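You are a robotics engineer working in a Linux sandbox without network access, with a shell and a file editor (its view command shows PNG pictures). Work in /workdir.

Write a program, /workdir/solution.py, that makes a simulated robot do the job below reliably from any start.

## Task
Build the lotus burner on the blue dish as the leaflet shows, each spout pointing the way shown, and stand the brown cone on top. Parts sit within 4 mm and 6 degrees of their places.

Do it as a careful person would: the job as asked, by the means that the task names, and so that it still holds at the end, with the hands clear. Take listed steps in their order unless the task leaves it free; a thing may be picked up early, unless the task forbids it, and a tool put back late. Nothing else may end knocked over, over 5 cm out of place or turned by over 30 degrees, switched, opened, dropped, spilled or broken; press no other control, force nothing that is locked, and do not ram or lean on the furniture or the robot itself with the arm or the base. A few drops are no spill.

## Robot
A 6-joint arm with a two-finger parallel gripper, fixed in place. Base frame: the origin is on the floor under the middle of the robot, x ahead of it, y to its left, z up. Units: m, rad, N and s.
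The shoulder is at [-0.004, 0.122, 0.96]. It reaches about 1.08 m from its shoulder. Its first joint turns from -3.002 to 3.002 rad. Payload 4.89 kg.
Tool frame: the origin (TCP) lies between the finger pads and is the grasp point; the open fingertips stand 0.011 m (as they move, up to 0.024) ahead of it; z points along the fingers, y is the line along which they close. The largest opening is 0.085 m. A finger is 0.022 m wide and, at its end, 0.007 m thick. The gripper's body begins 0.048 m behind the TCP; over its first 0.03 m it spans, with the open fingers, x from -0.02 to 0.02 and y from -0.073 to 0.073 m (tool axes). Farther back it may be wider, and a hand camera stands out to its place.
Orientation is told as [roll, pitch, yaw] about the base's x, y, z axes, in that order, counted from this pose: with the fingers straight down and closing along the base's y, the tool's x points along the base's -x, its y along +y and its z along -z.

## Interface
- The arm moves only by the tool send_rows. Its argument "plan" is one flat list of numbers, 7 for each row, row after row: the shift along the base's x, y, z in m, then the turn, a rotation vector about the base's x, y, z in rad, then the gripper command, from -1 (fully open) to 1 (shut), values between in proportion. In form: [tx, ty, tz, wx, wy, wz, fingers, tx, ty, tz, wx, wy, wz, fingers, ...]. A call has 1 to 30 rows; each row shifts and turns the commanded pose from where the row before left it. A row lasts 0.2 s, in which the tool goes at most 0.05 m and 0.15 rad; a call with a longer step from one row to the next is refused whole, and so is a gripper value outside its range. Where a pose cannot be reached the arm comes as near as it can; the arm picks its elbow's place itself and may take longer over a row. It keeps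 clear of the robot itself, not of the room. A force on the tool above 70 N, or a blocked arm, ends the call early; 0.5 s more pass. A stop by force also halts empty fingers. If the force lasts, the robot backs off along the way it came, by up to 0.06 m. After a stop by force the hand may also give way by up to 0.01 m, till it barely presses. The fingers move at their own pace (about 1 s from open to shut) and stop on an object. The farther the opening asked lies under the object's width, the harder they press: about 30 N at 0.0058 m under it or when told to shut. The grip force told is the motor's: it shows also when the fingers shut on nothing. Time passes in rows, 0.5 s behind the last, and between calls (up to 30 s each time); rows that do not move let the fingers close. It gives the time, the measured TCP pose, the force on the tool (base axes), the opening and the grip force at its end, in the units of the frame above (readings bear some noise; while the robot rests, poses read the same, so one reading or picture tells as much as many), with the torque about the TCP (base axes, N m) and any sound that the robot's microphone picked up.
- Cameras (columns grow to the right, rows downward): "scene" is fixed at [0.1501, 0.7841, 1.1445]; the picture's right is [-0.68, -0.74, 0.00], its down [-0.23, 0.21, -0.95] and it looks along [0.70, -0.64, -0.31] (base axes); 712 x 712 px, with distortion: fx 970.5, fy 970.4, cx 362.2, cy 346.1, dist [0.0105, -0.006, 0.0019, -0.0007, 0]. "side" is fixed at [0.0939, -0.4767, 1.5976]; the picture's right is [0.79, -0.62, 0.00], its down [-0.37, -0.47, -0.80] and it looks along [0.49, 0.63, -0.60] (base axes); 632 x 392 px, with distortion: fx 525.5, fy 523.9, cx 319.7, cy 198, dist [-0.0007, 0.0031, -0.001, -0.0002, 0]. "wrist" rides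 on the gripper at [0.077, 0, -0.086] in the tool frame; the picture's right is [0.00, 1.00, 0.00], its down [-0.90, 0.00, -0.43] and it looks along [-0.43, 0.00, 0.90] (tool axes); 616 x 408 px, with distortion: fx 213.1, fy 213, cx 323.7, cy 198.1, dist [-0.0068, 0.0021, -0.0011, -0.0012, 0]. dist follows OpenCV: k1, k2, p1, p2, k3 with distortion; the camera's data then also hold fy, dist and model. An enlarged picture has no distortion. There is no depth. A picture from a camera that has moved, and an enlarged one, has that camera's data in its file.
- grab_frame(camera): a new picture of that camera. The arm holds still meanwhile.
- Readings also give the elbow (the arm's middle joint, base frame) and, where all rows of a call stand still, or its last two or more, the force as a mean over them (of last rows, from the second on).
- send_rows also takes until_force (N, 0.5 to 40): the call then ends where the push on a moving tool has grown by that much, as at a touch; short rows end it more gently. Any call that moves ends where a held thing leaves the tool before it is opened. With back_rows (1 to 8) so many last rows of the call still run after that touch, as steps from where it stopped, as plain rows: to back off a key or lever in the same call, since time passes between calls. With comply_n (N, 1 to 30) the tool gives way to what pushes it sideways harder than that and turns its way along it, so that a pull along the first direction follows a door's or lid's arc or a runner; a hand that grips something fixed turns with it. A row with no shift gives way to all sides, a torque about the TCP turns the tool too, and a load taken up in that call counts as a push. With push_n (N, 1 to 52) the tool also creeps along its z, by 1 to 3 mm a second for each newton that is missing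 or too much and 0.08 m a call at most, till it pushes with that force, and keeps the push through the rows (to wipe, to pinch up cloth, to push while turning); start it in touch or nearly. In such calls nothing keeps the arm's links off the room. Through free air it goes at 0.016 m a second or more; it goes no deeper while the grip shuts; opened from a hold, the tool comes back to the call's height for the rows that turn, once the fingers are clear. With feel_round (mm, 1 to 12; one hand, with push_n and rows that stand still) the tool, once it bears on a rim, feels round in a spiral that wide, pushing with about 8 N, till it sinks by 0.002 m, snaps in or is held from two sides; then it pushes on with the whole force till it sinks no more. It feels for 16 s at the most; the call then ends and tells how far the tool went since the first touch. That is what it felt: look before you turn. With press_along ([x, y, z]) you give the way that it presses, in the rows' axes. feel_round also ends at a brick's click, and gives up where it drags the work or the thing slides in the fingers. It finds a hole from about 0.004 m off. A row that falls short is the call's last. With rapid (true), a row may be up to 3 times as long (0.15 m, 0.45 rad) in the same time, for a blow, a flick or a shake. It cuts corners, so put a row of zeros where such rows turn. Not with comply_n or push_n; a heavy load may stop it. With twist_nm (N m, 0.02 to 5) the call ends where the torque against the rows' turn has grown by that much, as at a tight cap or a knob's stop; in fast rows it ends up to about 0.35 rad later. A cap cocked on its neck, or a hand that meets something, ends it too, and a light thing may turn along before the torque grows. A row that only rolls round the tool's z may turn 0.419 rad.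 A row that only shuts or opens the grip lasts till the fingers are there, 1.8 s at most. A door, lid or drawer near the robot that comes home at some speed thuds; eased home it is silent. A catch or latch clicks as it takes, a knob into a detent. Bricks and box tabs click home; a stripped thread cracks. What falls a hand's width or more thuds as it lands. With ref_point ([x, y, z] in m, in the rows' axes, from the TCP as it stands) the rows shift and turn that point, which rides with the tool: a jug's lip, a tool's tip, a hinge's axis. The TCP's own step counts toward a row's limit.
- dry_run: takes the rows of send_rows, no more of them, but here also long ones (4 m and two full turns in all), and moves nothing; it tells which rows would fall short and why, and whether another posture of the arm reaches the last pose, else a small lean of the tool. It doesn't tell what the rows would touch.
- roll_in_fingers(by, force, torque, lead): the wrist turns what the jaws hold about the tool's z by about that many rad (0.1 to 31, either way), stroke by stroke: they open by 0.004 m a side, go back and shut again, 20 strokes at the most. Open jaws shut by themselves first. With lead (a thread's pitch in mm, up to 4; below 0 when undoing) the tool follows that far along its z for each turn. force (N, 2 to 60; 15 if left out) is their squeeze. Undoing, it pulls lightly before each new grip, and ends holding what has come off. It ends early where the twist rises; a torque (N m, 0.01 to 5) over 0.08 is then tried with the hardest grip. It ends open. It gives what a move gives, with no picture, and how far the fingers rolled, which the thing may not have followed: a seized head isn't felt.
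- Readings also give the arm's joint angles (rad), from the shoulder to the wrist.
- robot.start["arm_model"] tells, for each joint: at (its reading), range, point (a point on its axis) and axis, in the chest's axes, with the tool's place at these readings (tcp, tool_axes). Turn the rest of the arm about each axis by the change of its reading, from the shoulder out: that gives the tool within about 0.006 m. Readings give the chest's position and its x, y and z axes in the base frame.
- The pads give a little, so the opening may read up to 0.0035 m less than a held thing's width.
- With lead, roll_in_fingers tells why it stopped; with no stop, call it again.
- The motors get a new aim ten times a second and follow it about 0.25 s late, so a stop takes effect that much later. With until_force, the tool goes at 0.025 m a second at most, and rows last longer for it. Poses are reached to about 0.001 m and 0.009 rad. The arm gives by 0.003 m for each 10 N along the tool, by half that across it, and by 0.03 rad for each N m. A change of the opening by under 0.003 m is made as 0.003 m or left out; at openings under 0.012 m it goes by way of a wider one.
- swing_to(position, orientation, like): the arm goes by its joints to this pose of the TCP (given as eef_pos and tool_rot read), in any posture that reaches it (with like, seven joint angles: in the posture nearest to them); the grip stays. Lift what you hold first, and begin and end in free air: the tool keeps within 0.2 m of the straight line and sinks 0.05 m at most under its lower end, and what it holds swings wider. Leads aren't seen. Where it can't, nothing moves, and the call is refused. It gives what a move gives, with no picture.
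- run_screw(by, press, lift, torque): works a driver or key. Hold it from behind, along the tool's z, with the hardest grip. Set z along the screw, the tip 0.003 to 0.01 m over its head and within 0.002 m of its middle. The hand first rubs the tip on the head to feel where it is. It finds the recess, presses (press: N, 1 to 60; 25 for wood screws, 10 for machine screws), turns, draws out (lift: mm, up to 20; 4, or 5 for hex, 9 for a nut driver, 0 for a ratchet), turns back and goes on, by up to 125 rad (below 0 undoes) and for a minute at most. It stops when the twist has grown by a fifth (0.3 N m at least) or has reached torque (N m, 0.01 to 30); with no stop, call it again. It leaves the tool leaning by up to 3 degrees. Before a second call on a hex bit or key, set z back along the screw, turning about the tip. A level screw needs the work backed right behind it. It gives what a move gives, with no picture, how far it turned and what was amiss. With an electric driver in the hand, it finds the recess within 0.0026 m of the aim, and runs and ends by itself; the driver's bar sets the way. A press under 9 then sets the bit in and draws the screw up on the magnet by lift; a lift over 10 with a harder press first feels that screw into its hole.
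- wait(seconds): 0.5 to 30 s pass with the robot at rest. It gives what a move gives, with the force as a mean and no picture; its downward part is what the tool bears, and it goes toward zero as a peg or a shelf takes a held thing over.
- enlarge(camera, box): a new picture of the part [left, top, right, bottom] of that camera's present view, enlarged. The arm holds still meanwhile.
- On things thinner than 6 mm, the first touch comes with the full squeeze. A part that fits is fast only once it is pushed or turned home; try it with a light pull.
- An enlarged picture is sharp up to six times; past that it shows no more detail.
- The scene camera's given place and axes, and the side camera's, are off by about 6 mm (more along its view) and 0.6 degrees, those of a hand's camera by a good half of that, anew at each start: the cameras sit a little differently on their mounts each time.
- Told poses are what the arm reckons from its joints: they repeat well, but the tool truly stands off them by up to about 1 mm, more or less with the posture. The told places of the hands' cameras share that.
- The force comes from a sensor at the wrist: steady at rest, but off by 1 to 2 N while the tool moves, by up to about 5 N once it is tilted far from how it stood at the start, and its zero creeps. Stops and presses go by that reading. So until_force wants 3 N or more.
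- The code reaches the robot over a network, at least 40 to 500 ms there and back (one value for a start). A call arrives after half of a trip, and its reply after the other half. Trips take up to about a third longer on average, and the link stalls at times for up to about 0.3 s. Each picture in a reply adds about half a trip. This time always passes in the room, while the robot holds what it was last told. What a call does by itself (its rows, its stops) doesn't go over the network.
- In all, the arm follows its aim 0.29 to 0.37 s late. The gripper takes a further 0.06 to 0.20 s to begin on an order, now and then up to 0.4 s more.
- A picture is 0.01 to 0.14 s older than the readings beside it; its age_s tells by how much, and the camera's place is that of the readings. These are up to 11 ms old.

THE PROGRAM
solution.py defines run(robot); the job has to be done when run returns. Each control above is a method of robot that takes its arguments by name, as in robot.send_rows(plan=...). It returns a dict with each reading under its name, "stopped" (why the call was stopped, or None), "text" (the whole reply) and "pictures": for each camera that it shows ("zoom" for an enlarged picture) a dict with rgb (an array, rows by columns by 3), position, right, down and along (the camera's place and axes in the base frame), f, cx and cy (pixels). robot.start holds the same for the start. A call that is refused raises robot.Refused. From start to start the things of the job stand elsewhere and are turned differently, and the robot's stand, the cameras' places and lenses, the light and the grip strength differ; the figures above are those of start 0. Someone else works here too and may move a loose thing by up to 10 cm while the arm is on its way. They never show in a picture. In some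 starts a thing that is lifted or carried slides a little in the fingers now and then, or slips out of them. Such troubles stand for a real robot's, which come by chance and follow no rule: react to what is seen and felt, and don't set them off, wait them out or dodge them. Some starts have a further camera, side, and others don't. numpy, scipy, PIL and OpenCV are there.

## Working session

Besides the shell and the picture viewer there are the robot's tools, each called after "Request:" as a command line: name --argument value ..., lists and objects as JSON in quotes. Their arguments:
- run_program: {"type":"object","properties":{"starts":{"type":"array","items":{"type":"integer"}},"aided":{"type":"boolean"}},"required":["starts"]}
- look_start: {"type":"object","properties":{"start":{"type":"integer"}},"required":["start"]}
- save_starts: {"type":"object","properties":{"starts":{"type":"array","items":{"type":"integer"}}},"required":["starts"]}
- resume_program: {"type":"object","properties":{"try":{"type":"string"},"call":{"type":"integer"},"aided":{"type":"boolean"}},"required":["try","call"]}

Start 0 reads:
time_s: 0.0
eef_pos: [0.4362, 0.3465, 0.9947]
tool_rot: [0.0, 0.0, -0.002]
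contact_force: [0.0, 0.0, 0.0]
torque: [0.0, 0.0, 0.0]
width: 0.0853
gripper_force: 0.1
joint angles: [0.48, 0.072, 0.0, 1.885, 1.957, 1.571, 0.48]
elbow: [0.0829, 0.02, 1.3839]
chest position: [0.0001, -0.0001, 0.9599]
chest axes: [[1.0, -0.0002, 0.0], [0.0002, 1.0, 0.0], [0.0, 0.0, 1.0]]
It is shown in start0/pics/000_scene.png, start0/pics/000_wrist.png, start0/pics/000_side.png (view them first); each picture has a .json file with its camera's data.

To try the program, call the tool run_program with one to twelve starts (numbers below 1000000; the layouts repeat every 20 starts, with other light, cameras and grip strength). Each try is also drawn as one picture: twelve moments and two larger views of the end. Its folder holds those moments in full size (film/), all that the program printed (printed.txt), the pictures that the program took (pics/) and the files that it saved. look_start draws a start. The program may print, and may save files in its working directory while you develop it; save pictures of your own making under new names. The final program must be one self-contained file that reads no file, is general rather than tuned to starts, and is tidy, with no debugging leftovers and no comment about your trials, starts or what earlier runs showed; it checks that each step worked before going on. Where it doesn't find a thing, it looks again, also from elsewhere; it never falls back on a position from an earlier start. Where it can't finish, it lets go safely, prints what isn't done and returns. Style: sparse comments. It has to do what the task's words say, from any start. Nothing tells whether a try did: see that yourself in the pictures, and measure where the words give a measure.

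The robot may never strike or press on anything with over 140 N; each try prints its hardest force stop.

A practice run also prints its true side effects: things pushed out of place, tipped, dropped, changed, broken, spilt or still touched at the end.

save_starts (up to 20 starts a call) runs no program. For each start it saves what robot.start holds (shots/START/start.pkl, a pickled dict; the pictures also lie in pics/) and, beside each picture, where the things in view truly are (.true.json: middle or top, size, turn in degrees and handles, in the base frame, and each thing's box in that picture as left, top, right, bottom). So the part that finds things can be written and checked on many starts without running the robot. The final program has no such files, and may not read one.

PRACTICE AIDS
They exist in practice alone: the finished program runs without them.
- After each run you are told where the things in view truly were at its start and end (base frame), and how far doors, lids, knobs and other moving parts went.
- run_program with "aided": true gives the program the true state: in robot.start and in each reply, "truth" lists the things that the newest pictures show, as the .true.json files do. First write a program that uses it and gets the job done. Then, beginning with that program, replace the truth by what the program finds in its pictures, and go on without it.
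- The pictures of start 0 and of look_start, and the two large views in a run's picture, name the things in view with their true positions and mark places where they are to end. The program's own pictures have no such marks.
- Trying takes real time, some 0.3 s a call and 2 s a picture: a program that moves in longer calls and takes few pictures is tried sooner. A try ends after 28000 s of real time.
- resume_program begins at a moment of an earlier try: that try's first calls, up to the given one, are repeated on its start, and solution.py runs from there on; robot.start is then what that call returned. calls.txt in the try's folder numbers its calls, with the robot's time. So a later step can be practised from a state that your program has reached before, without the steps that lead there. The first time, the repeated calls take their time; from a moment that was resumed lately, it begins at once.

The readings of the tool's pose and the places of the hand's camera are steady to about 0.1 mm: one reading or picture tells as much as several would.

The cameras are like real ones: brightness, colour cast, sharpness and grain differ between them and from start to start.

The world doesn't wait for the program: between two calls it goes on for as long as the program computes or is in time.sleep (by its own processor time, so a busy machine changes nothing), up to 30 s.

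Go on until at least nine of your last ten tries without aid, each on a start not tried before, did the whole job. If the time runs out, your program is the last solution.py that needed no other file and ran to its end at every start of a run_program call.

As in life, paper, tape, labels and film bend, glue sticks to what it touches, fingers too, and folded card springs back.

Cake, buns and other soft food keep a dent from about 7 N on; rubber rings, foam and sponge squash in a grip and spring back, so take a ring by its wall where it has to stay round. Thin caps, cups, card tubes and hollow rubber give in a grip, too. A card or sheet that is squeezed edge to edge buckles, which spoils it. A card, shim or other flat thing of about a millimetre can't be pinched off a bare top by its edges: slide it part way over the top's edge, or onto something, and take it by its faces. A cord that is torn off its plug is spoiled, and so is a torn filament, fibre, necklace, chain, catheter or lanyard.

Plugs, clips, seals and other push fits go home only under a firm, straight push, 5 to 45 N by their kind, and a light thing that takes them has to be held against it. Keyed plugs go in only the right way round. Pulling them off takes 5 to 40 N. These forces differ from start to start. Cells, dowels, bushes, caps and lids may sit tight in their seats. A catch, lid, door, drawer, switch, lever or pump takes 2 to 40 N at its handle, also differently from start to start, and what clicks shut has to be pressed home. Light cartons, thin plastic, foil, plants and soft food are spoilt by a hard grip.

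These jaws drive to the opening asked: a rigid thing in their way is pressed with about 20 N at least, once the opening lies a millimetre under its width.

```bash
cd /workdir; ls -laR . | head -50; cat start0/pics/*.json; nproc; free -g; python3 -c "import cv2, scipy, numpy; print(cv2.__version__, scipy.__version__, numpy.__version__)"
```

```text
.:
total 16
drwxr-xr-x  4 agent agent 4096 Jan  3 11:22 .
drwxr-xr-x 22 root  root  4096 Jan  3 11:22 ..
drwxr-xr-x  2 agent agent 4096 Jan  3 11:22 pics
drwxr-xr-x  3 agent agent 4096 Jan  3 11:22 start0

./pics:
total 8
drwxr-xr-x 2 agent agent 4096 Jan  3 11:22 .
drwxr-xr-x 4 agent agent 4096 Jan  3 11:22 ..

./start0:
total 12
drwxr-xr-x 3 agent agent 4096 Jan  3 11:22 .
drwxr-xr-x 4 agent agent 4096 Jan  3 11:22 ..
drwxr-xr-x 2 agent agent 4096 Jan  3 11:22 pics

./start0/pics:
total 1484
drwxr-xr-x 2 agent agent   4096 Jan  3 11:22 .
drwxr-xr-x 3 agent agent   4096 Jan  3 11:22 ..
-rw-r--r-- 1 agent agent    276 Jan  1  1970 000_scene.json
-rw-r--r-- 1 agent agent 777995 Jan  1  1970 000_scene.png
-rw-r--r-- 1 agent agent    278 Jan  1  1970 000_side.json
-rw-r--r-- 1 agent agent 399359 Jan  1  1970 000_side.png
-rw-r--r-- 1 agent agent    276 Jan  1  1970 000_wrist.json
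-rw-r--r-- 1 agent agent 318884 Jan  1  1970 000_wrist.png
{"position": [0.1501, 0.7841, 1.1445], "right": [-0.6773, -0.7357, 0.0], "down": [-0.2252, 0.2074, -0.952], "along": [0.7004, -0.6448, -0.3062], "f": 970.5, "cx": 362.2, "cy": 346.1, "fy": 970.4, "dist": [0.0105, -0.006, 0.0019, -0.0007, 0], "model": "radial", "age_s": 0.043}{"position": [0.0939, -0.4767, 1.5976], "right": [0.7867, -0.6174, 0.0], "down": [-0.3727, -0.4749, -0.7973], "along": [0.4922, 0.6272, -0.6036], "f": 525.5, "cx": 319.7, "cy": 198.0, "fy": 523.9, "dist": [-0.0007, 0.0031, -0.001, -0.0002, 0], "model": "radial", "age_s": 0.045}{"position": [0.3587, 0.3461, 1.0818], "right": [0.0014, 1.0, 0.0004], "down": [0.9027, -0.0014, 0.4304], "along": [0.4304, -0.0002, -0.9027], "f": 213.1, "cx": 323.7, "cy": 198.1, "fy": 213.0, "dist": [-0.0068, 0.0021, -0.0011, -0.0012, 0], "model": "radial", "age_s": 0.031}2
               total        used        free      shared  buff/cache   available
Mem:               3           0           3           0           0           3
Swap:              0           0           0
4.12.0 1.16.1 2.3.5
```

View /workdir/start0/pics/000_scene.png

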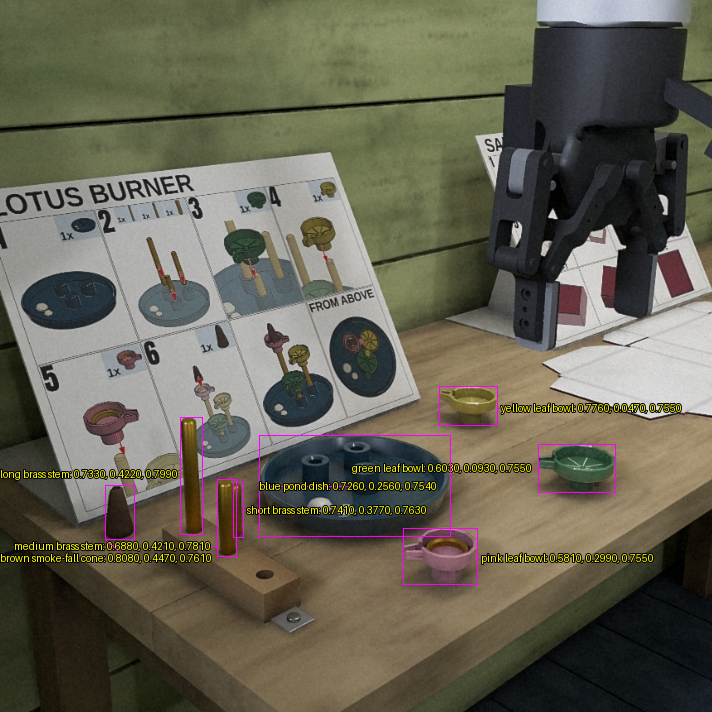

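View /workdir/start0/pics/000_wrist.png

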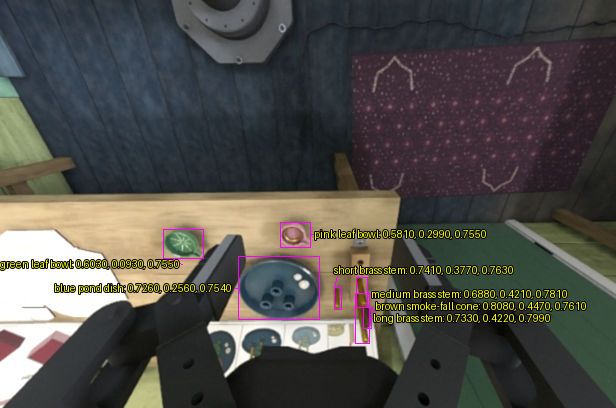

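View /workdir/start0/pics/000_side.png

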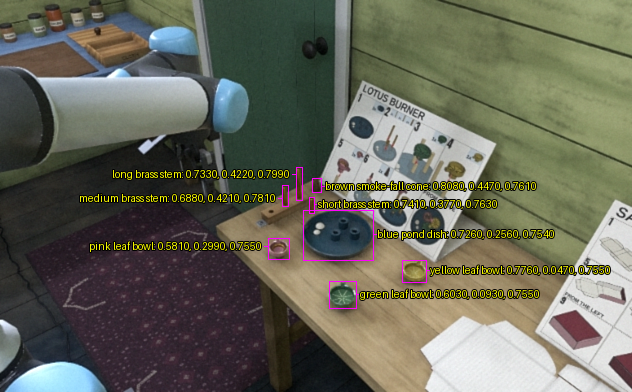

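Request:
save_starts --starts '[0,1,2,3,4,5,6,7,8,9,10,11,12,13,14,15,16,17,18,19]'

```text
shots/0: start.pkl, pics/000_scene.true.json, pics/000_wrist.true.json, pics/000_side.true.json
shots/1: start.pkl, pics/000_scene.true.json, pics/000_wrist.true.json, pics/000_side.true.json
shots/2: start.pkl, pics/000_scene.true.json, pics/000_wrist.true.json, pics/000_side.true.json
shots/3: start.pkl, pics/000_scene.true.json, pics/000_wrist.true.json, pics/000_side.true.json
shots/4: start.pkl, pics/000_scene.true.json, pics/000_wrist.true.json, pics/000_side.true.json
shots/5: start.pkl, pics/000_scene.true.json, pics/000_wrist.true.json, pics/000_side.true.json
shots/6: start.pkl, pics/000_scene.true.json, pics/000_wrist.true.json, pics/000_side.true.json
shots/7: start.pkl, pics/000_scene.true.json, pics/000_wrist.true.json, pics/000_side.true.json
shots/8: start.pkl, pics/000_scene.true.json, pics/000_wrist.true.json, pics/000_side.true.json
shots/9: start.pkl, pics/000_scene.true.json, pics/000_wrist.true.json, pics/000_side.true.json
shots/10: start.pkl, pics/000_scene.true.json, pics/000_wrist.true.json, pics/000_side.true.json
shots/11: start.pkl, pics/000_scene.true.json, pics/000_wrist.true.json, pics/000_side.true.json
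shots/12: start.pkl, pics/000_scene.true.json, pics/000_wrist.true.json, pics/000_side.true.json
shots/13: start.pkl, pics/000_scene.true.json, pics/000_wrist.true.json, pics/000_side.true.json
shots/14: start.pkl, pics/000_scene.true.json, pics/000_wrist.true.json, pics/000_side.true.json
shots/15: start.pkl, pics/000_scene.true.json, pics/000_wrist.true.json, pics/000_side.true.json
shots/16: start.pkl, pics/000_scene.true.json, pics/000_wrist.true.json, pics/000_side.true.json
shots/17: start.pkl, pics/000_scene.true.json, pics/000_wrist.true.json, pics/000_side.true.json
shots/18: start.pkl, pics/000_scene.true.json, pics/000_wrist.true.json, pics/000_side.true.json
shots/19: start.pkl, pics/000_scene.true.json, pics/000_wrist.true.json, pics/000_side.true.json
```

```bash
cd /workdir; ls -R shots/0; cat shots/0/pics/000_scene.true.json; echo; python3 -c "
import pickle
d=pickle.load(open('shots/0/start.pkl','rb'))
for k,v in d.items():
    if k=='pictures':
        for c,p in v.items(): print(c,{kk:(vv if kk!='rgb' else vv.shape) for kk,vv in p.items()})
    else: print(k,v)
"
```

```text
shots/0:
pics
start.pkl

shots/0/pics:
000_scene.json
000_scene.png
000_scene.true.json
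000_side.json
000_side.png
000_side.true.json
000_wrist.json
000_wrist.png
000_wrist.true.json
{"time_s": 0.0, "things": [{"name": "short brass stem", "centre": [0.741, 0.377, 0.763], "size": [0.012, 0.012, 0.046], "yaw": -13.0, "tilt": 0, "foot_top_z": [0.74, 0.786], "box": [233, 482, 243, 537]}, {"name": "green leaf bowl", "centre": [0.603, 0.093, 0.755], "size": [0.069, 0.057, 0.03], "yaw": 48.0, "tilt": 0, "foot_top_z": [0.74, 0.77], "box": [538, 444, 615, 492]}, {"name": "medium brass stem", "centre": [0.688, 0.421, 0.781], "size": [0.012, 0.012, 0.082], "yaw": 91.0, "tilt": 0, "foot_top_z": [0.74, 0.822], "box": [217, 479, 236, 556]}, {"name": "yellow leaf bowl", "centre": [0.776, 0.047, 0.755], "size": [0.063, 0.051, 0.03], "yaw": 23.0, "tilt": 0, "foot_top_z": [0.74, 0.77], "box": [439, 386, 497, 425]}, {"name": "long brass stem", "centre": [0.733, 0.422, 0.799], "size": [0.012, 0.012, 0.118], "yaw": 91.0, "tilt": 0, "foot_top_z": [0.74, 0.858], "box": [180, 417, 202, 534]}, {"name": "pink leaf bowl", "centre": [0.581, 0.299, 0.755], "size": [0.057, 0.045, 0.03], "yaw": 59.0, "tilt": 0, "foot_top_z": [0.74, 0.77], "box": [403, 528, 477, 584]}, {"name": "brown smoke-fall cone", "centre": [0.808, 0.447, 0.761], "size": [0.024, 0.024, 0.042], "yaw": 93.0, "tilt": 0, "foot_top_z": [0.74, 0.782], "box": [105, 485, 134, 539]}, {"name": "blue pond dish", "centre": [0.726, 0.256, 0.754], "size": [0.17, 0.17, 0.029], "yaw": -89.0, "tilt": 0, "foot_top_z": [0.74, 0.769], "box": [259, 435, 450, 536]}]}
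stopped None
text time_s: 0.0
eef_pos: [0.4362, 0.3465, 0.9947]
tool_rot: [0.0, 0.0, -0.002]
contact_force: [0.0, 0.0, 0.0]
torque: [0.0, 0.0, 0.0]
width: 0.0853
gripper_force: 0.1
joint angles: [0.48, 0.072, 0.0, 1.885, 1.957, 1.571, 0.48]
elbow: [0.0829, 0.02, 1.3839]
chest position: [0.0001, -0.0001, 0.9599]
chest axes: [[1.0, -0.0002, 0.0], [0.0002, 1.0, 0.0], [0.0, 0.0, 1.0]]
time_s 0.0
eef_pos [0.4362, 0.3465, 0.9947]
tool_rot [0.0, 0.0, -0.002]
contact_force [0.0, 0.0, 0.0]
torque [0.0, 0.0, 0.0]
width 0.0853
gripper_force 0.1
joint angles [0.48, 0.072, 0.0, 1.885, 1.957, 1.571, 0.48]
elbow [0.0829, 0.02, 1.3839]
chest position [0.0001, -0.0001, 0.9599]
chest axes [[1.0, -0.0002, 0.0], [0.0002, 1.0, 0.0], [0.0, 0.0, 1.0]]
scene {'position': array([0.1501, 0.7841, 1.1445]), 'right': array([-0.6773, -0.7357,  0.    ]), 'down': array([-0.2252,  0.2074, -0.952 ]), 'along': array([ 0.7004, -0.6448, -0.3062]), 'f': 970.5, 'cx': 362.2, 'cy': 346.1, 'fy': 970.4, 'dist': array([ 0.0105, -0.006 ,  0.0019, -0.0007,  0.    ]), 'model': 'radial', 'age_s': 0.043, 'rgb': (712, 712, 3)}
wrist {'position': array([0.3587, 0.3461, 1.0818]), 'right': array([1.4e-03, 1.0e+00, 4.0e-04]), 'down': array([ 0.9027, -0.0014,  0.4304]), 'along': array([ 4.304e-01, -2.000e-04, -9.027e-01]), 'f': 213.1, 'cx': 323.7, 'cy': 198.1, 'fy': 213.0, 'dist': array([-0.0068,  0.0021, -0.0011, -0.0012,  0.    ]), 'model': 'radial', 'age_s': 0.031, 'rgb': (408, 616, 3)}
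side {'position': array([ 0.0939, -0.4767,  1.5976]), 'right': array([ 0.7867, -0.6174,  0.    ]), 'down': array([-0.3727, -0.4749, -0.7973]), 'along': array([ 0.4922,  0.6272, -0.6036]), 'f': 525.5, 'cx': 319.7, 'cy': 198.0, 'fy': 523.9, 'dist': array([-0.0007,  0.0031, -0.001 , -0.0002,  0.    ]), 'model': 'radial', 'age_s': 0.045, 'rgb': (392, 632, 3)}
arm_model {'at': [0.47944, 0.07086, 0.0, 1.8853, 1.95686, 1.5708, 0.48084], 'range': [[-2.96706, 2.96706], [-1.65806, 1.95477], [0.0, 0.0], [0.03491, 2.86234], [-1.15192, 4.76475], [-2.96706, 2.96706], [-3.05433, 3.05433]], 'point': [[0.06, 0.0, 0.0], [-0.0037, 0.1224, 0.0], [-0.0037, 0.1224, 0.0], [0.0835, 0.0201, 0.4239], [0.4058, 0.1876, 0.2766], [0.3472, 0.3003, 0.2766], [0.436, 0.3465, 0.1767]], 'axis': [[0.0, 0.0, 1.0], [-0.4613, 0.8873, 0.0], [0.0, 0.0, 0.0], [-0.4613, 0.8873, 0.0], [0.4613, -0.8873, 0.0], [-0.8873, -0.4613, -0.0008], [0.0007, 0.0004, -1.0]], 'slides': [False, False, False, False, False, False, False], 'tcp': [0.4361, 0.3466, 0.0346], 'tool_axes': [[-1.0, 0.0014, -0.0007], [0.0014, 1.0, 0.0004], [0.0007, 0.0004, -1.0]]}
```

```bash
cd /workdir; mkdir -p tmp; python3 -c "
import pickle,json,cv2,numpy as np
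for g in range(5):
    ims=[]
    for s in range(g*4,g*4+4):
        d=pickle.load(open(f'shots/{s}/start.pkl','rb'))
        im=d['pictures']['scene']['rgb'][:,:,::-1].copy()
        print(s,im.shape,d['eef_pos'],d['tool_rot'],d['pictures']['scene']['position'],d['pictures']['scene']['f'],d['pictures']['wrist']['f'],d['pictures']['wrist']['rgb'].shape,list(d['pictures']),d['chest position'])
        im=cv2.resize(im,(712,712))
        cv2.putText(im,str(s),(10,40),0,1.2,(0,0,255),2)
        ims.append(im)
    cv2.imwrite(f'tmp/g{g}.png',np.vstack([np.hstack(ims[:2]),np.hstack(ims[2:])]))
for s in range(20):
    T={}
    for c in ['scene','wrist','side']:
        for t in json.load(open(f'shots/{s}/pics/000_{c}.true.json'))['things']: T[t['name']]=t
    print(s)
    for n in sorted(T): t=T[n]; print('   ',n,t['centre'],t['size'],t['yaw'],t['tilt'],t['foot_top_z'])
"
```

```text
0 (712, 712, 3) [0.4362, 0.3465, 0.9947] [0.0, 0.0, -0.002] [0.1501 0.7841 1.1445] 970.5 213.1 (408, 616, 3) ['scene', 'wrist', 'side'] [0.0001, -0.0001, 0.9599]
1 (712, 712, 3) [0.2308, 0.5664, 1.0379] [0.0, 0.0, 0.0] [ 0.1542 -0.3989  1.2616] 823.6 213.1 (408, 616, 3) ['scene', 'wrist', 'side'] [-0.0, -0.0002, 0.9599]
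2 (712, 712, 3) [0.3209, 0.436, 1.0179] [0.0, -0.002, 0.002] [0.4035 0.9601 1.2221] 970.5 213.1 (408, 616, 3) ['scene', 'wrist', 'side'] [0.0001, -0.0, 0.9601]
3 (712, 712, 3) [0.557, 0.0636, 1.0546] [0.0, 0.0, 0.0] [ 0.3567 -0.6029  1.2327] 784.0 213.1 (408, 616, 3) ['scene', 'wrist', 'side'] [0.0002, -0.0001, 0.96]
4 (712, 712, 3) [0.3097, 0.311, 1.0705] [0.002, -0.002, 0.0] [-0.014  -0.8984  1.1662] 970.5 213.1 (408, 616, 3) ['scene', 'wrist', 'side'] [0.0001, 0.0001, 0.9601]
5 (712, 712, 3) [0.569, 0.0937, 0.9974] [0.0, 0.002, -0.002] [0.3598 0.7866 1.0873] 760.8 213.1 (408, 616, 3) ['scene', 'wrist', 'side'] [-0.0, -0.0002, 0.96]
6 (712, 712, 3) [0.6267, -0.1034, 1.0113] [0.0, 0.0, 0.0] [0.3853 0.6089 1.2373] 970.5 213.1 (408, 616, 3) ['scene', 'wrist', 'side'] [-0.0, 0.0001, 0.9602]
7 (712, 712, 3) [0.5319, 0.053, 1.0625] [0.0, 0.0, 0.001] [0.0879 0.7912 1.1282] 863.2 213.1 (408, 616, 3) ['scene', 'wrist', 'side'] [0.0, 0.0001, 0.96]
8 (712, 712, 3) [0.5602, -0.0196, 1.0493] [0.0, 0.0, 0.0] [0.348  0.75   1.1611] 912.0 213.1 (408, 616, 3) ['scene', 'wrist', 'side'] [-0.0, 0.0001, 0.96]
9 (712, 712, 3) [0.5968, -0.0771, 1.0716] [0.0, 0.0, 0.0] [ 0.5226 -0.6034  1.0652] 840.8 213.1 (408, 616, 3) ['scene', 'wrist', 'side'] [-0.0001, 0.0, 0.9598]
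10 (712, 712, 3) [0.2371, 0.5199, 1.0003] [-0.001, 0.0, 0.002] [ 0.1652 -0.403   1.2577] 889.0 213.1 (408, 616, 3) ['scene', 'wrist', 'side'] [-0.0, -0.0001, 0.9601]
11 (712, 712, 3) [0.5848, 0.1826, 0.9888] [0.0, 0.0, 0.0] [0.0567 1.124  1.1956] 970.5 213.1 (408, 616, 3) ['scene', 'wrist', 'side'] [-0.0001, -0.0001, 0.9597]
12 (712, 712, 3) [0.4669, -0.154, 1.0813] [0.0, 0.0, 0.002] [ 0.2237 -0.5533  1.1662] 970.5 213.1 (408, 616, 3) ['scene', 'wrist', 'side'] [-0.0, -0.0001, 0.9601]
13 (712, 712, 3) [0.4088, -0.2758, 0.9938] [0.0, 0.0, 0.0] [ 0.3424 -0.7312  1.2131] 912.0 213.1 (408, 616, 3) ['scene', 'wrist', 'side'] [0.0, -0.0, 0.96]
14 (712, 712, 3) [0.1595, 0.563, 1.0604] [0.0, 0.0, 0.0] [-0.2107  0.8303  1.091 ] 970.5 213.1 (408, 616, 3) ['scene', 'wrist', 'side'] [-0.0, -0.0, 0.9599]
15 (712, 712, 3) [0.2364, 0.4835, 1.011] [0.0, 0.0, 0.0] [0.2194 0.9231 1.2562] 970.5 213.1 (408, 616, 3) ['scene', 'wrist', 'side'] [-0.0002, 0.0, 0.96]
16 (712, 712, 3) [0.486, -0.1173, 1.0458] [0.0, 0.0, 0.002] [0.0997 0.8294 1.0418] 860.4 213.1 (408, 616, 3) ['scene', 'wrist', 'side'] [0.0, -0.0001, 0.96]
17 (712, 712, 3) [0.4925, -0.0673, 1.06] [-0.002, 0.0, 0.002] [ 0.0559 -0.4048  1.1128] 808.0 213.1 (408, 616, 3) ['scene', 'wrist', 'side'] [-0.0001, -0.0, 0.9601]
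18 (712, 712, 3) [0.5692, -0.0045, 1.0047] [0.0, 0.002, -0.002] [0.2486 0.7965 1.053 ] 811.5 213.1 (408, 616, 3) ['scene', 'wrist', 'side'] [0.0001, -0.0, 0.9601]
19 (712, 712, 3) [0.4732, 0.3481, 1.0301] [0.0, 0.0, 0.0] [ 0.1467 -0.437   1.1371] 685.3 213.1 (408, 616, 3) ['scene', 'wrist', 'side'] [-0.0001, 0.0001, 0.96]
0
    blue pond dish [0.726, 0.256, 0.754] [0.17, 0.17, 0.029] -89.0 0 [0.74, 0.769]
    brown smoke-fall cone [0.808, 0.447, 0.761] [0.024, 0.024, 0.042] 93.0 0 [0.74, 0.782]
    green leaf bowl [0.603, 0.093, 0.755] [0.069, 0.057, 0.03] 48.0 0 [0.74, 0.77]
    long brass stem [0.733, 0.422, 0.799] [0.012, 0.012, 0.118] 91.0 0 [0.74, 0.858]
    medium brass stem [0.688, 0.421, 0.781] [0.012, 0.012, 0.082] 91.0 0 [0.74, 0.822]
    pink leaf bowl [0.581, 0.299, 0.755] [0.057, 0.045, 0.03] 59.0 0 [0.74, 0.77]
    short brass stem [0.741, 0.377, 0.763] [0.012, 0.012, 0.046] -13.0 0 [0.74, 0.786]
    yellow leaf bowl [0.776, 0.047, 0.755] [0.063, 0.051, 0.03] 23.0 0 [0.74, 0.77]
1
    brown smoke-fall cone [0.629, 0.42, 0.761] [0.024, 0.024, 0.042] -28.0 0 [0.74, 0.782]
    green leaf bowl [0.551, 0.267, 0.755] [0.069, 0.057, 0.03] 62.0 0 [0.74, 0.77]
    long brass stem [0.688, 0.466, 0.799] [0.012, 0.012, 0.118] 95.0 0 [0.74, 0.858]
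    medium brass stem [0.644, 0.463, 0.781] [0.012, 0.012, 0.082] 95.0 0 [0.74, 0.822]
    pink leaf bowl [0.735, 0.13, 0.755] [0.057, 0.045, 0.03] 89.0 0 [0.74, 0.77]
    short brass stem [0.556, 0.368, 0.763] [0.012, 0.012, 0.046] -69.0 0 [0.74, 0.786]
    yellow leaf bowl [0.572, 0.05, 0.755] [0.063, 0.051, 0.03] -30.0 0 [0.74, 0.77]
2
    brown smoke-fall cone [0.747, 0.346, 0.761] [0.024, 0.024, 0.042] 32.0 0 [0.74, 0.782]
    green leaf bowl [0.655, 0.176, 0.755] [0.069, 0.057, 0.03] -115.0 0 [0.74, 0.77]
    long brass stem [0.804, 0.394, 0.799] [0.012, 0.012, 0.118] 90.0 0 [0.74, 0.858]
    medium brass stem [0.759, 0.394, 0.781] [0.012, 0.012, 0.082] 90.0 0 [0.74, 0.822]
    pink leaf bowl [0.655, 0.301, 0.755] [0.057, 0.045, 0.03] -142.0 0 [0.74, 0.77]
    short brass stem [0.785, 0.338, 0.763] [0.012, 0.012, 0.046] -92.0 0 [0.74, 0.786]
    yellow leaf bowl [0.73, 0.07, 0.755] [0.063, 0.051, 0.03] 70.0 0 [0.74, 0.77]
3
    blue pond dish [0.701, 0.173, 0.754] [0.17, 0.17, 0.029] -87.0 0 [0.74, 0.769]
    brown smoke-fall cone [0.555, 0.242, 0.761] [0.024, 0.024, 0.042] 61.0 0 [0.74, 0.782]
    burner leaflet [0.902, 0.188, 0.873] [0.42, 0.193, 0.265] -88.0 0 [0.74, 1.005]
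    green leaf bowl [0.569, 0.011, 0.755] [0.069, 0.057, 0.03] -38.0 0 [0.74, 0.77]
    long brass stem [0.703, 0.338, 0.799] [0.012, 0.012, 0.118] 93.0 0 [0.74, 0.858]
    medium brass stem [0.658, 0.336, 0.781] [0.012, 0.012, 0.082] 93.0 0 [0.74, 0.822]
    pink leaf bowl [0.758, -0.087, 0.755] [0.057, 0.045, 0.03] 180.0 0 [0.74, 0.77]Traceback (most recent call last):
  File "<string>", line 18, in <module>
    for n in sorted(T): t=T[n]; print('   ',n,t['centre'],t['size'],t['yaw'],t['tilt'],t['foot_top_z'])
                                                          ~^^^^^^^^
KeyError: 'size'
```

```bash
cd /workdir; python3 -c "
import pickle,json,cv2,numpy as np
for s in range(20):
    T={}
    for c in ['scene','wrist','side']:
        for t in json.load(open(f'shots/{s}/pics/000_{c}.true.json'))['things']: T[t['name']]=t
    print(s)
    for n in sorted(T):
        t=T[n]
        if 'size' in t: print('   ',n,t['centre'],t['yaw'],t['size'] if 'stem' not in n and 'bowl' not in n and 'cone' not in n else '')
        else: print('   ',t)
"
```

```text
0
    blue pond dish [0.726, 0.256, 0.754] -89.0 [0.17, 0.17, 0.029]
    brown smoke-fall cone [0.808, 0.447, 0.761] 93.0 
    green leaf bowl [0.603, 0.093, 0.755] 48.0 
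    long brass stem [0.733, 0.422, 0.799] 91.0 
    medium brass stem [0.688, 0.421, 0.781] 91.0 
    pink leaf bowl [0.581, 0.299, 0.755] 59.0 
    short brass stem [0.741, 0.377, 0.763] -13.0 
    yellow leaf bowl [0.776, 0.047, 0.755] 23.0 
1
    brown smoke-fall cone [0.629, 0.42, 0.761] -28.0 
    green leaf bowl [0.551, 0.267, 0.755] 62.0 
    long brass stem [0.688, 0.466, 0.799] 95.0 
    medium brass stem [0.644, 0.463, 0.781] 95.0 
    pink leaf bowl [0.735, 0.13, 0.755] 89.0 
    short brass stem [0.556, 0.368, 0.763] -69.0 
    yellow leaf bowl [0.572, 0.05, 0.755] -30.0 
2
    brown smoke-fall cone [0.747, 0.346, 0.761] 32.0 
    green leaf bowl [0.655, 0.176, 0.755] -115.0 
    long brass stem [0.804, 0.394, 0.799] 90.0 
    medium brass stem [0.759, 0.394, 0.781] 90.0 
    pink leaf bowl [0.655, 0.301, 0.755] -142.0 
    short brass stem [0.785, 0.338, 0.763] -92.0 
    yellow leaf bowl [0.73, 0.07, 0.755] 70.0 
3
    blue pond dish [0.701, 0.173, 0.754] -87.0 [0.17, 0.17, 0.029]
    brown smoke-fall cone [0.555, 0.242, 0.761] 61.0 
    burner leaflet [0.902, 0.188, 0.873] -88.0 [0.42, 0.193, 0.265]
    green leaf bowl [0.569, 0.011, 0.755] -38.0 
    long brass stem [0.703, 0.338, 0.799] 93.0 
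    medium brass stem [0.658, 0.336, 0.781] 93.0 
    pink leaf bowl [0.758, -0.087, 0.755] 180.0 
    {'name': 'sampler box lid flap', 'centre': [0.693, -0.201, 0.741], 'handles': [[0.693, -0.188, 0.741]], 'moves': 'turns', 'axis': [1.0, 0.05, 0.0], 'pivot': [0.694, -0.221, 0.741], 'now': 0.0, 'shut_open': [90.0, 0.0], 'box': [413, 174, 476, 210]}
    short brass stem [0.711, 0.283, 0.763] 96.0 
    yellow leaf bowl [0.653, -0.078, 0.755] -175.0 
4
    brown smoke-fall cone [0.622, 0.427, 0.761] 25.0 
    green leaf bowl [0.632, 0.038, 0.755] -89.0 
    long brass stem [0.662, 0.394, 0.799] 92.0 
    medium brass stem [0.617, 0.392, 0.781] 92.0 
    pink leaf bowl [0.546, 0.076, 0.755] 62.0 
    short brass stem [0.481, 0.236, 0.763] -135.0 
    yellow leaf bowl [0.767, -0.052, 0.755] -119.0 
5
    blue pond dish [0.818, 0.141, 0.754] -92.0 [0.17, 0.17, 0.029]
    brown smoke-fall cone [0.697, 0.099, 0.761] -57.0 
    green leaf bowl [0.671, 0.005, 0.755] 113.0 
    long brass stem [0.834, 0.305, 0.799] 88.0 
    medium brass stem [0.789, 0.307, 0.781] 88.0 
    pink leaf bowl [0.792, -0.138, 0.755] 159.0 
    short brass stem [0.847, 0.255, 0.763] 7.0 
    yellow leaf bowl [0.775, 0.002, 0.755] -77.0 
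6
    blue pond dish [0.784, 0.011, 0.754] -96.0 [0.17, 0.17, 0.029]
    brown smoke-fall cone [0.788, 0.125, 0.761] 92.0 
    burner leaflet [0.994, -0.01, 0.873] -96.0 [0.42, 0.193, 0.265]
    green leaf bowl [0.825, -0.252, 0.755] 168.0 
    long brass stem [0.811, 0.174, 0.799] 84.0 
    medium brass stem [0.766, 0.178, 0.781] 84.0 
    pink leaf bowl [0.608, -0.173, 0.755] 108.0 
    {'name': 'sampler box left lid wing', 'centre': [0.612, -0.446, 0.741], 'handles': [[0.599, -0.433, 0.741]], 'moves': 'turns', 'axis': [0.1, 1.0, 0.0], 'pivot': [0.631, -0.451, 0.741], 'now': 0.0, 'shut_open': [90.0, 0.0], 'box': [383, 178, 403, 194]}
    {'name': 'sampler box lid flap', 'centre': [0.723, -0.358, 0.741], 'handles': [[0.724, -0.345, 0.741]], 'moves': 'turns', 'axis': [1.0, -0.1, 0.0], 'pivot': [0.721, -0.378, 0.741], 'now': 0.0, 'shut_open': [90.0, 0.0], 'box': [350, 181, 382, 196]}
    short brass stem [0.88, 0.15, 0.763] 64.0 
    yellow leaf bowl [0.72, -0.15, 0.755] 163.0 
7
    brown smoke-fall cone [0.612, 0.462, 0.761] -15.0 
    green leaf bowl [0.712, 0.098, 0.755] 110.0 
    long brass stem [0.79, 0.449, 0.799] 95.0 
    medium brass stem [0.745, 0.445, 0.781] 95.0 
    pink leaf bowl [0.647, 0.222, 0.755] -58.0 
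    {'name': 'sampler box left lid wing', 'centre': [0.713, -0.197, 0.741], 'handles': [[0.698, -0.187, 0.741]], 'moves': 'turns', 'axis': [-0.09, 1.0, 0.0], 'pivot': [0.732, -0.198, 0.741], 'now': 0.0, 'shut_open': [90.0, 0.0], 'box': [382, 102, 409, 134]}
    {'name': 'sampler box lid flap', 'centre': [0.805, -0.09, 0.741], 'handles': [[0.803, -0.077, 0.741]], 'moves': 'turns', 'axis': [1.0, 0.09, 0.0], 'pivot': [0.806, -0.11, 0.741], 'now': 0.0, 'shut_open': [90.0, 0.0], 'box': [329, 117, 378, 141]}
    short brass stem [0.609, 0.326, 0.763] 40.0 
    yellow leaf bowl [0.813, 0.092, 0.755] -155.0 
8
    blue pond dish [0.778, 0.164, 0.754] -95.0 [0.17, 0.17, 0.029]
    brown smoke-fall cone [0.842, 0.279, 0.761] -171.0 
    green leaf bowl [0.647, 0.01, 0.755] -80.0 
    long brass stem [0.802, 0.328, 0.799] 85.0 
    medium brass stem [0.757, 0.331, 0.781] 85.0 
    pink leaf bowl [0.755, 0.016, 0.755] 11.0 
    {'name': 'sampler box left lid wing', 'centre': [0.613, -0.295, 0.741], 'handles': [[0.6, -0.282, 0.741]], 'moves': 'turns', 'axis': [0.08, 1.0, 0.0], 'pivot': [0.631, -0.3, 0.741], 'now': 0.0, 'shut_open': [90.0, 0.0], 'box': [443, 322, 523, 378]}
    {'name': 'sampler box lid', 'centre': [0.713, -0.307, 0.741], 'moves': 'turns', 'axis': [1.0, -0.08, 0.0], 'pivot': [0.706, -0.388, 0.741], 'now': 0.0, 'shut_open': [90.0, 0.0], 'box': [448, 279, 575, 377]}
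    {'name': 'sampler box lid flap', 'centre': [0.722, -0.205, 0.741], 'handles': [[0.723, -0.193, 0.741]], 'moves': 'turns', 'axis': [1.0, -0.08, 0.0], 'pivot': [0.72, -0.226, 0.741], 'now': 0.0, 'shut_open': [90.0, 0.0], 'box': [436, 272, 497, 319]}
    short brass stem [0.834, 0.343, 0.763] 81.0 
    yellow leaf bowl [0.628, -0.079, 0.755] 163.0 
9
    brown smoke-fall cone [0.661, 0.428, 0.761] 2.0 
    green leaf bowl [0.67, 0.184, 0.755] 99.0 
    long brass stem [0.826, 0.42, 0.799] 90.0 
    medium brass stem [0.781, 0.42, 0.781] 90.0 
    pink leaf bowl [0.792, 0.085, 0.755] -169.0 
    {'name': 'sampler box left back ear', 'centre': [0.681, -0.326, 0.741], 'handles': [[0.69, -0.305, 0.741]], 'moves': 'turns', 'axis': [1.0, 0.0, 0.0], 'pivot': [0.68, -0.353, 0.741], 'now': 0.0, 'shut_open': [90.0, 0.0], 'box': [444, 113, 469, 128]}
    {'name': 'sampler box left lid wing', 'centre': [0.69, -0.216, 0.741], 'handles': [[0.676, -0.205, 0.741]], 'moves': 'turns', 'axis': [0.0, 1.0, 0.0], 'pivot': [0.71, -0.219, 0.741], 'now': 0.0, 'shut_open': [90.0, 0.0], 'box': [413, 122, 449, 157]}
    {'name': 'sampler box lid', 'centre': [0.792, -0.219, 0.741], 'moves': 'turns', 'axis': [1.0, 0.0, 0.0], 'pivot': [0.792, -0.301, 0.741], 'now': 0.0, 'shut_open': [90.0, 0.0], 'box': [351, 101, 441, 155]}
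    {'name': 'sampler box lid flap', 'centre': [0.791, -0.118, 0.741], 'handles': [[0.791, -0.105, 0.741]], 'moves': 'turns', 'axis': [1.0, 0.0, 0.0], 'pivot': [0.791, -0.138, 0.741], 'now': 0.0, 'shut_open': [90.0, 0.0], 'box': [347, 132, 410, 161]}
    short brass stem [0.656, 0.39, 0.763] -163.0 
    yellow leaf bowl [0.698, 0.09, 0.755] -172.0 
10
    brown smoke-fall cone [0.658, 0.272, 0.761] -168.0 
    green leaf bowl [0.826, 0.068, 0.755] 11.0 
    long brass stem [0.762, 0.483, 0.799] 95.0 
    medium brass stem [0.718, 0.479, 0.781] 95.0 
    pink leaf bowl [0.833, 0.153, 0.755] -120.0 
    short brass stem [0.604, 0.214, 0.763] 78.0 
    yellow leaf bowl [0.697, 0.115, 0.755] -61.0 
11
    blue pond dish [0.726, 0.187, 0.754] -90.0 [0.17, 0.17, 0.029]
    brown smoke-fall cone [0.561, 0.186, 0.761] -150.0 
    burner leaflet [0.937, 0.181, 0.873] -90.0 [0.42, 0.193, 0.265]
    green leaf bowl [0.648, 0.037, 0.755] 62.0 
    long brass stem [0.735, 0.352, 0.799] 90.0 
    medium brass stem [0.69, 0.352, 0.781] 90.0 
    pink leaf bowl [0.609, 0.313, 0.755] -172.0 
    short brass stem [0.582, 0.134, 0.763] -53.0 
    yellow leaf bowl [0.712, -0.075, 0.755] -84.0 
12
    brown smoke-fall cone [0.642, 0.331, 0.761] 93.0 
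    green leaf bowl [0.584, -0.019, 0.755] 41.0 
    long brass stem [0.716, 0.375, 0.799] 90.0 
    medium brass stem [0.671, 0.376, 0.781] 90.0 
    pink leaf bowl [0.553, 0.293, 0.755] -2.0 
    {'name': 'sampler box left back ear', 'centre': [0.566, -0.37, 0.741], 'handles': [[0.576, -0.349, 0.741]], 'moves': 'turns', 'axis': [1.0, -0.01, 0.0], 'pivot': [0.565, -0.397, 0.741], 'now': 0.0, 'shut_open': [90.0, 0.0], 'box': [443, 166, 466, 178]}
    {'name': 'sampler box left lid wing', 'centre': [0.576, -0.26, 0.741], 'handles': [[0.562, -0.249, 0.741]], 'moves': 'turns', 'axis': [0.01, 1.0, 0.0], 'pivot': [0.595, -0.263, 0.741], 'now': 0.0, 'shut_open': [90.0, 0.0], 'box': [409, 173, 444, 198]}
    {'name': 'sampler box lid', 'centre': [0.677, -0.264, 0.741], 'moves': 'turns', 'axis': [1.0, -0.01, 0.0], 'pivot': [0.677, -0.345, 0.741], 'now': 0.0, 'shut_open': [90.0, 0.0], 'box': [361, 152, 441, 196]}
    {'name': 'sampler box lid flap', 'centre': [0.678, -0.162, 0.741], 'handles': [[0.678, -0.149, 0.741]], 'moves': 'turns', 'axis': [1.0, -0.01, 0.0], 'pivot': [0.678, -0.182, 0.741], 'now': 0.0, 'shut_open': [90.0, 0.0], 'box': [356, 173, 405, 199]}
    short brass stem [0.739, 0.331, 0.763] 142.0 
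    yellow leaf bowl [0.74, 0.042, 0.755] -87.0 
13
    brown smoke-fall cone [0.612, -0.011, 0.761] 62.0 
    green leaf bowl [0.642, -0.178, 0.755] 57.0 
    long brass stem [0.771, 0.255, 0.799] 88.0 
    medium brass stem [0.727, 0.256, 0.781] 88.0 
    pink leaf bowl [0.789, -0.096, 0.755] -113.0 
    {'name': 'sampler box back wall', 'centre': [0.71, -0.489, 0.741], 'moves': 'turns', 'axis': [1.0, -0.04, 0.0], 'pivot': [0.709, -0.514, 0.741], 'now': -0.0, 'shut_open': [90.0, 0.0], 'box': [336, 74, 395, 97]}
    {'name': 'sampler box left back ear', 'centre': [0.599, -0.486, 0.741], 'handles': [[0.609, -0.465, 0.741]], 'moves': 'turns', 'axis': [1.0, -0.04, 0.0], 'pivot': [0.597, -0.513, 0.741], 'now': 0.0, 'shut_open': [90.0, 0.0], 'box': [390, 87, 409, 101]}
    {'name': 'sampler box left lid wing', 'centre': [0.613, -0.376, 0.741], 'handles': [[0.599, -0.365, 0.741]], 'moves': 'turns', 'axis': [0.04, 1.0, 0.0], 'pivot': [0.631, -0.38, 0.741], 'now': 0.0, 'shut_open': [90.0, 0.0], 'box': [370, 98, 396, 130]}
    {'name': 'sampler box left side', 'centre': [0.594, -0.596, 0.741], 'moves': 'turns', 'axis': [0.04, 1.0, 0.0], 'pivot': [0.619, -0.597, 0.741], 'now': 0.0, 'shut_open': [90.0, 0.0], 'box': [395, 57, 426, 91]}
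    {'name': 'sampler box lid', 'centre': [0.713, -0.383, 0.741], 'moves': 'turns', 'axis': [1.0, -0.04, 0.0], 'pivot': [0.71, -0.465, 0.741], 'now': 0.0, 'shut_open': [90.0, 0.0], 'box': [316, 83, 388, 131]}
    {'name': 'sampler box lid flap', 'centre': [0.717, -0.282, 0.741], 'handles': [[0.717, -0.269, 0.741]], 'moves': 'turns', 'axis': [1.0, -0.04, 0.0], 'pivot': [0.716, -0.302, 0.741], 'now': 0.0, 'shut_open': [90.0, 0.0], 'box': [316, 115, 368, 138]}
    short brass stem [0.648, 0.12, 0.763] -154.0 
    yellow leaf bowl [0.616, 0.231, 0.755] -128.0 
14
    brown smoke-fall cone [0.531, 0.17, 0.761] 166.0 
    green leaf bowl [0.525, -0.005, 0.755] -26.0 
    long brass stem [0.65, 0.437, 0.799] 95.0 
    medium brass stem [0.606, 0.433, 0.781] 95.0 
    pink leaf bowl [0.615, 0.118, 0.755] 120.0 
    short brass stem [0.493, 0.459, 0.763] 155.0 
    yellow leaf bowl [0.795, 0.005, 0.755] -36.0 
15
    brown smoke-fall cone [0.64, 0.324, 0.761] 132.0 
    green leaf bowl [0.501, 0.218, 0.755] -21.0 
    long brass stem [0.662, 0.373, 0.799] 91.0 
    medium brass stem [0.617, 0.372, 0.781] 91.0 
    pink leaf bowl [0.634, -0.032, 0.755] -47.0 
    short brass stem [0.6, 0.082, 0.763] -170.0 
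    yellow leaf bowl [0.543, 0.008, 0.755] -58.0 
16
    brown smoke-fall cone [0.531, 0.353, 0.761] 17.0 
    green leaf bowl [0.652, -0.011, 0.755] 106.0 
    long brass stem [0.685, 0.41, 0.799] 93.0 
    medium brass stem [0.64, 0.408, 0.781] 93.0 
    pink leaf bowl [0.745, 0.101, 0.755] -109.0 
    {'name': 'sampler box back wall', 'centre': [0.695, -0.336, 0.741], 'moves': 'turns', 'axis': [1.0, 0.06, 0.0], 'pivot': [0.696, -0.36, 0.741], 'now': -0.0, 'shut_open': [90.0, 0.0], 'box': [351, 147, 396, 164]}
    {'name': 'sampler box left back ear', 'centre': [0.584, -0.343, 0.741], 'handles': [[0.593, -0.322, 0.741]], 'moves': 'turns', 'axis': [1.0, 0.06, 0.0], 'pivot': [0.585, -0.371, 0.741], 'now': 0.0, 'shut_open': [90.0, 0.0], 'box': [392, 158, 409, 167]}
    {'name': 'sampler box left lid wing', 'centre': [0.587, -0.233, 0.741], 'handles': [[0.573, -0.223, 0.741]], 'moves': 'turns', 'axis': [-0.06, 1.0, 0.0], 'pivot': [0.606, -0.235, 0.741], 'now': 0.0, 'shut_open': [90.0, 0.0], 'box': [373, 165, 395, 185]}
    {'name': 'sampler box lid', 'centre': [0.688, -0.23, 0.741], 'moves': 'turns', 'axis': [1.0, 0.06, 0.0], 'pivot': [0.693, -0.312, 0.741], 'now': 0.0, 'shut_open': [90.0, 0.0], 'box': [332, 152, 391, 184]}
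    {'name': 'sampler box lid flap', 'centre': [0.682, -0.129, 0.741], 'handles': [[0.681, -0.116, 0.741]], 'moves': 'turns', 'axis': [1.0, 0.06, 0.0], 'pivot': [0.683, -0.149, 0.741], 'now': 0.0, 'shut_open': [90.0, 0.0], 'box': [331, 172, 371, 188]}
    {'name': 'sampler box right lid wing', 'centre': [0.789, -0.221, 0.741], 'handles': [[0.802, -0.209, 0.741]], 'moves': 'turns', 'axis': [0.06, -1.0, 0.0], 'pivot': [0.77, -0.225, 0.741], 'now': 0.0, 'shut_open': [90.0, 0.0], 'box': [326, 152, 351, 171]}
    short brass stem [0.506, 0.404, 0.763] 95.0 
    yellow leaf bowl [0.615, 0.096, 0.755] -96.0 
17
    brown smoke-fall cone [0.752, 0.308, 0.761] -28.0 
    green leaf bowl [0.637, 0.048, 0.755] 5.0 
    long brass stem [0.736, 0.355, 0.799] 88.0 
    medium brass stem [0.691, 0.356, 0.781] 88.0 
    pink leaf bowl [0.737, -0.03, 0.755] -12.0 
    {'name': 'sampler box left lid wing', 'centre': [0.575, -0.276, 0.741], 'handles': [[0.562, -0.264, 0.741]], 'moves': 'turns', 'axis': [0.04, 1.0, 0.0], 'pivot': [0.594, -0.28, 0.741], 'now': 0.0, 'shut_open': [90.0, 0.0], 'box': [462, 124, 514, 166]}
    {'name': 'sampler box lid', 'centre': [0.676, -0.283, 0.741], 'moves': 'turns', 'axis': [1.0, -0.04, 0.0], 'pivot': [0.673, -0.364, 0.741], 'now': 0.0, 'shut_open': [90.0, 0.0], 'box': [402, 83, 511, 160]}
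    {'name': 'sampler box lid flap', 'centre': [0.68, -0.181, 0.741], 'handles': [[0.681, -0.169, 0.741]], 'moves': 'turns', 'axis': [1.0, -0.04, 0.0], 'pivot': [0.679, -0.202, 0.741], 'now': 0.0, 'shut_open': [90.0, 0.0], 'box': [394, 117, 458, 165]}
    short brass stem [0.567, 0.167, 0.763] 171.0 
    yellow leaf bowl [0.611, -0.053, 0.755] 23.0 
18
    blue pond dish [0.785, 0.184, 0.754] -90.0 [0.17, 0.17, 0.029]
    brown smoke-fall cone [0.655, 0.231, 0.761] 119.0 
    green leaf bowl [0.708, -0.096, 0.755] 167.0 
    long brass stem [0.794, 0.349, 0.799] 90.0 
    medium brass stem [0.749, 0.349, 0.781] 90.0 
    pink leaf bowl [0.649, 0.12, 0.755] 157.0 
    {'name': 'sampler box left lid wing', 'centre': [0.661, -0.288, 0.741], 'handles': [[0.647, -0.276, 0.741]], 'moves': 'turns', 'axis': [-0.01, 1.0, 0.0], 'pivot': [0.68, -0.291, 0.741], 'now': 0.0, 'shut_open': [90.0, 0.0], 'box': [440, 167, 478, 196]}
    {'name': 'sampler box lid', 'centre': [0.762, -0.29, 0.741], 'moves': 'turns', 'axis': [1.0, 0.01, 0.0], 'pivot': [0.762, -0.372, 0.741], 'now': 0.0, 'shut_open': [90.0, 0.0], 'box': [396, 149, 476, 191]}
    {'name': 'sampler box lid flap', 'centre': [0.762, -0.189, 0.741], 'handles': [[0.761, -0.176, 0.741]], 'moves': 'turns', 'axis': [1.0, 0.01, 0.0], 'pivot': [0.762, -0.209, 0.741], 'now': 0.0, 'shut_open': [90.0, 0.0], 'box': [390, 162, 437, 195]}
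    short brass stem [0.732, 0.294, 0.763] 1.0 
    yellow leaf bowl [0.714, 0.021, 0.755] 93.0 
19
    blue pond dish [0.795, 0.271, 0.754] -91.0 [0.17, 0.17, 0.029]
    brown smoke-fall cone [0.789, 0.393, 0.761] 56.0 
    green leaf bowl [0.897, -0.028, 0.755] -105.0 
    long brass stem [0.807, 0.436, 0.799] 89.0 
    medium brass stem [0.762, 0.437, 0.781] 89.0 
    pink leaf bowl [0.702, 0.081, 0.755] 45.0 
    short brass stem [0.659, 0.378, 0.763] 115.0 
    yellow leaf bowl [0.615, 0.316, 0.755] -105.0 
```

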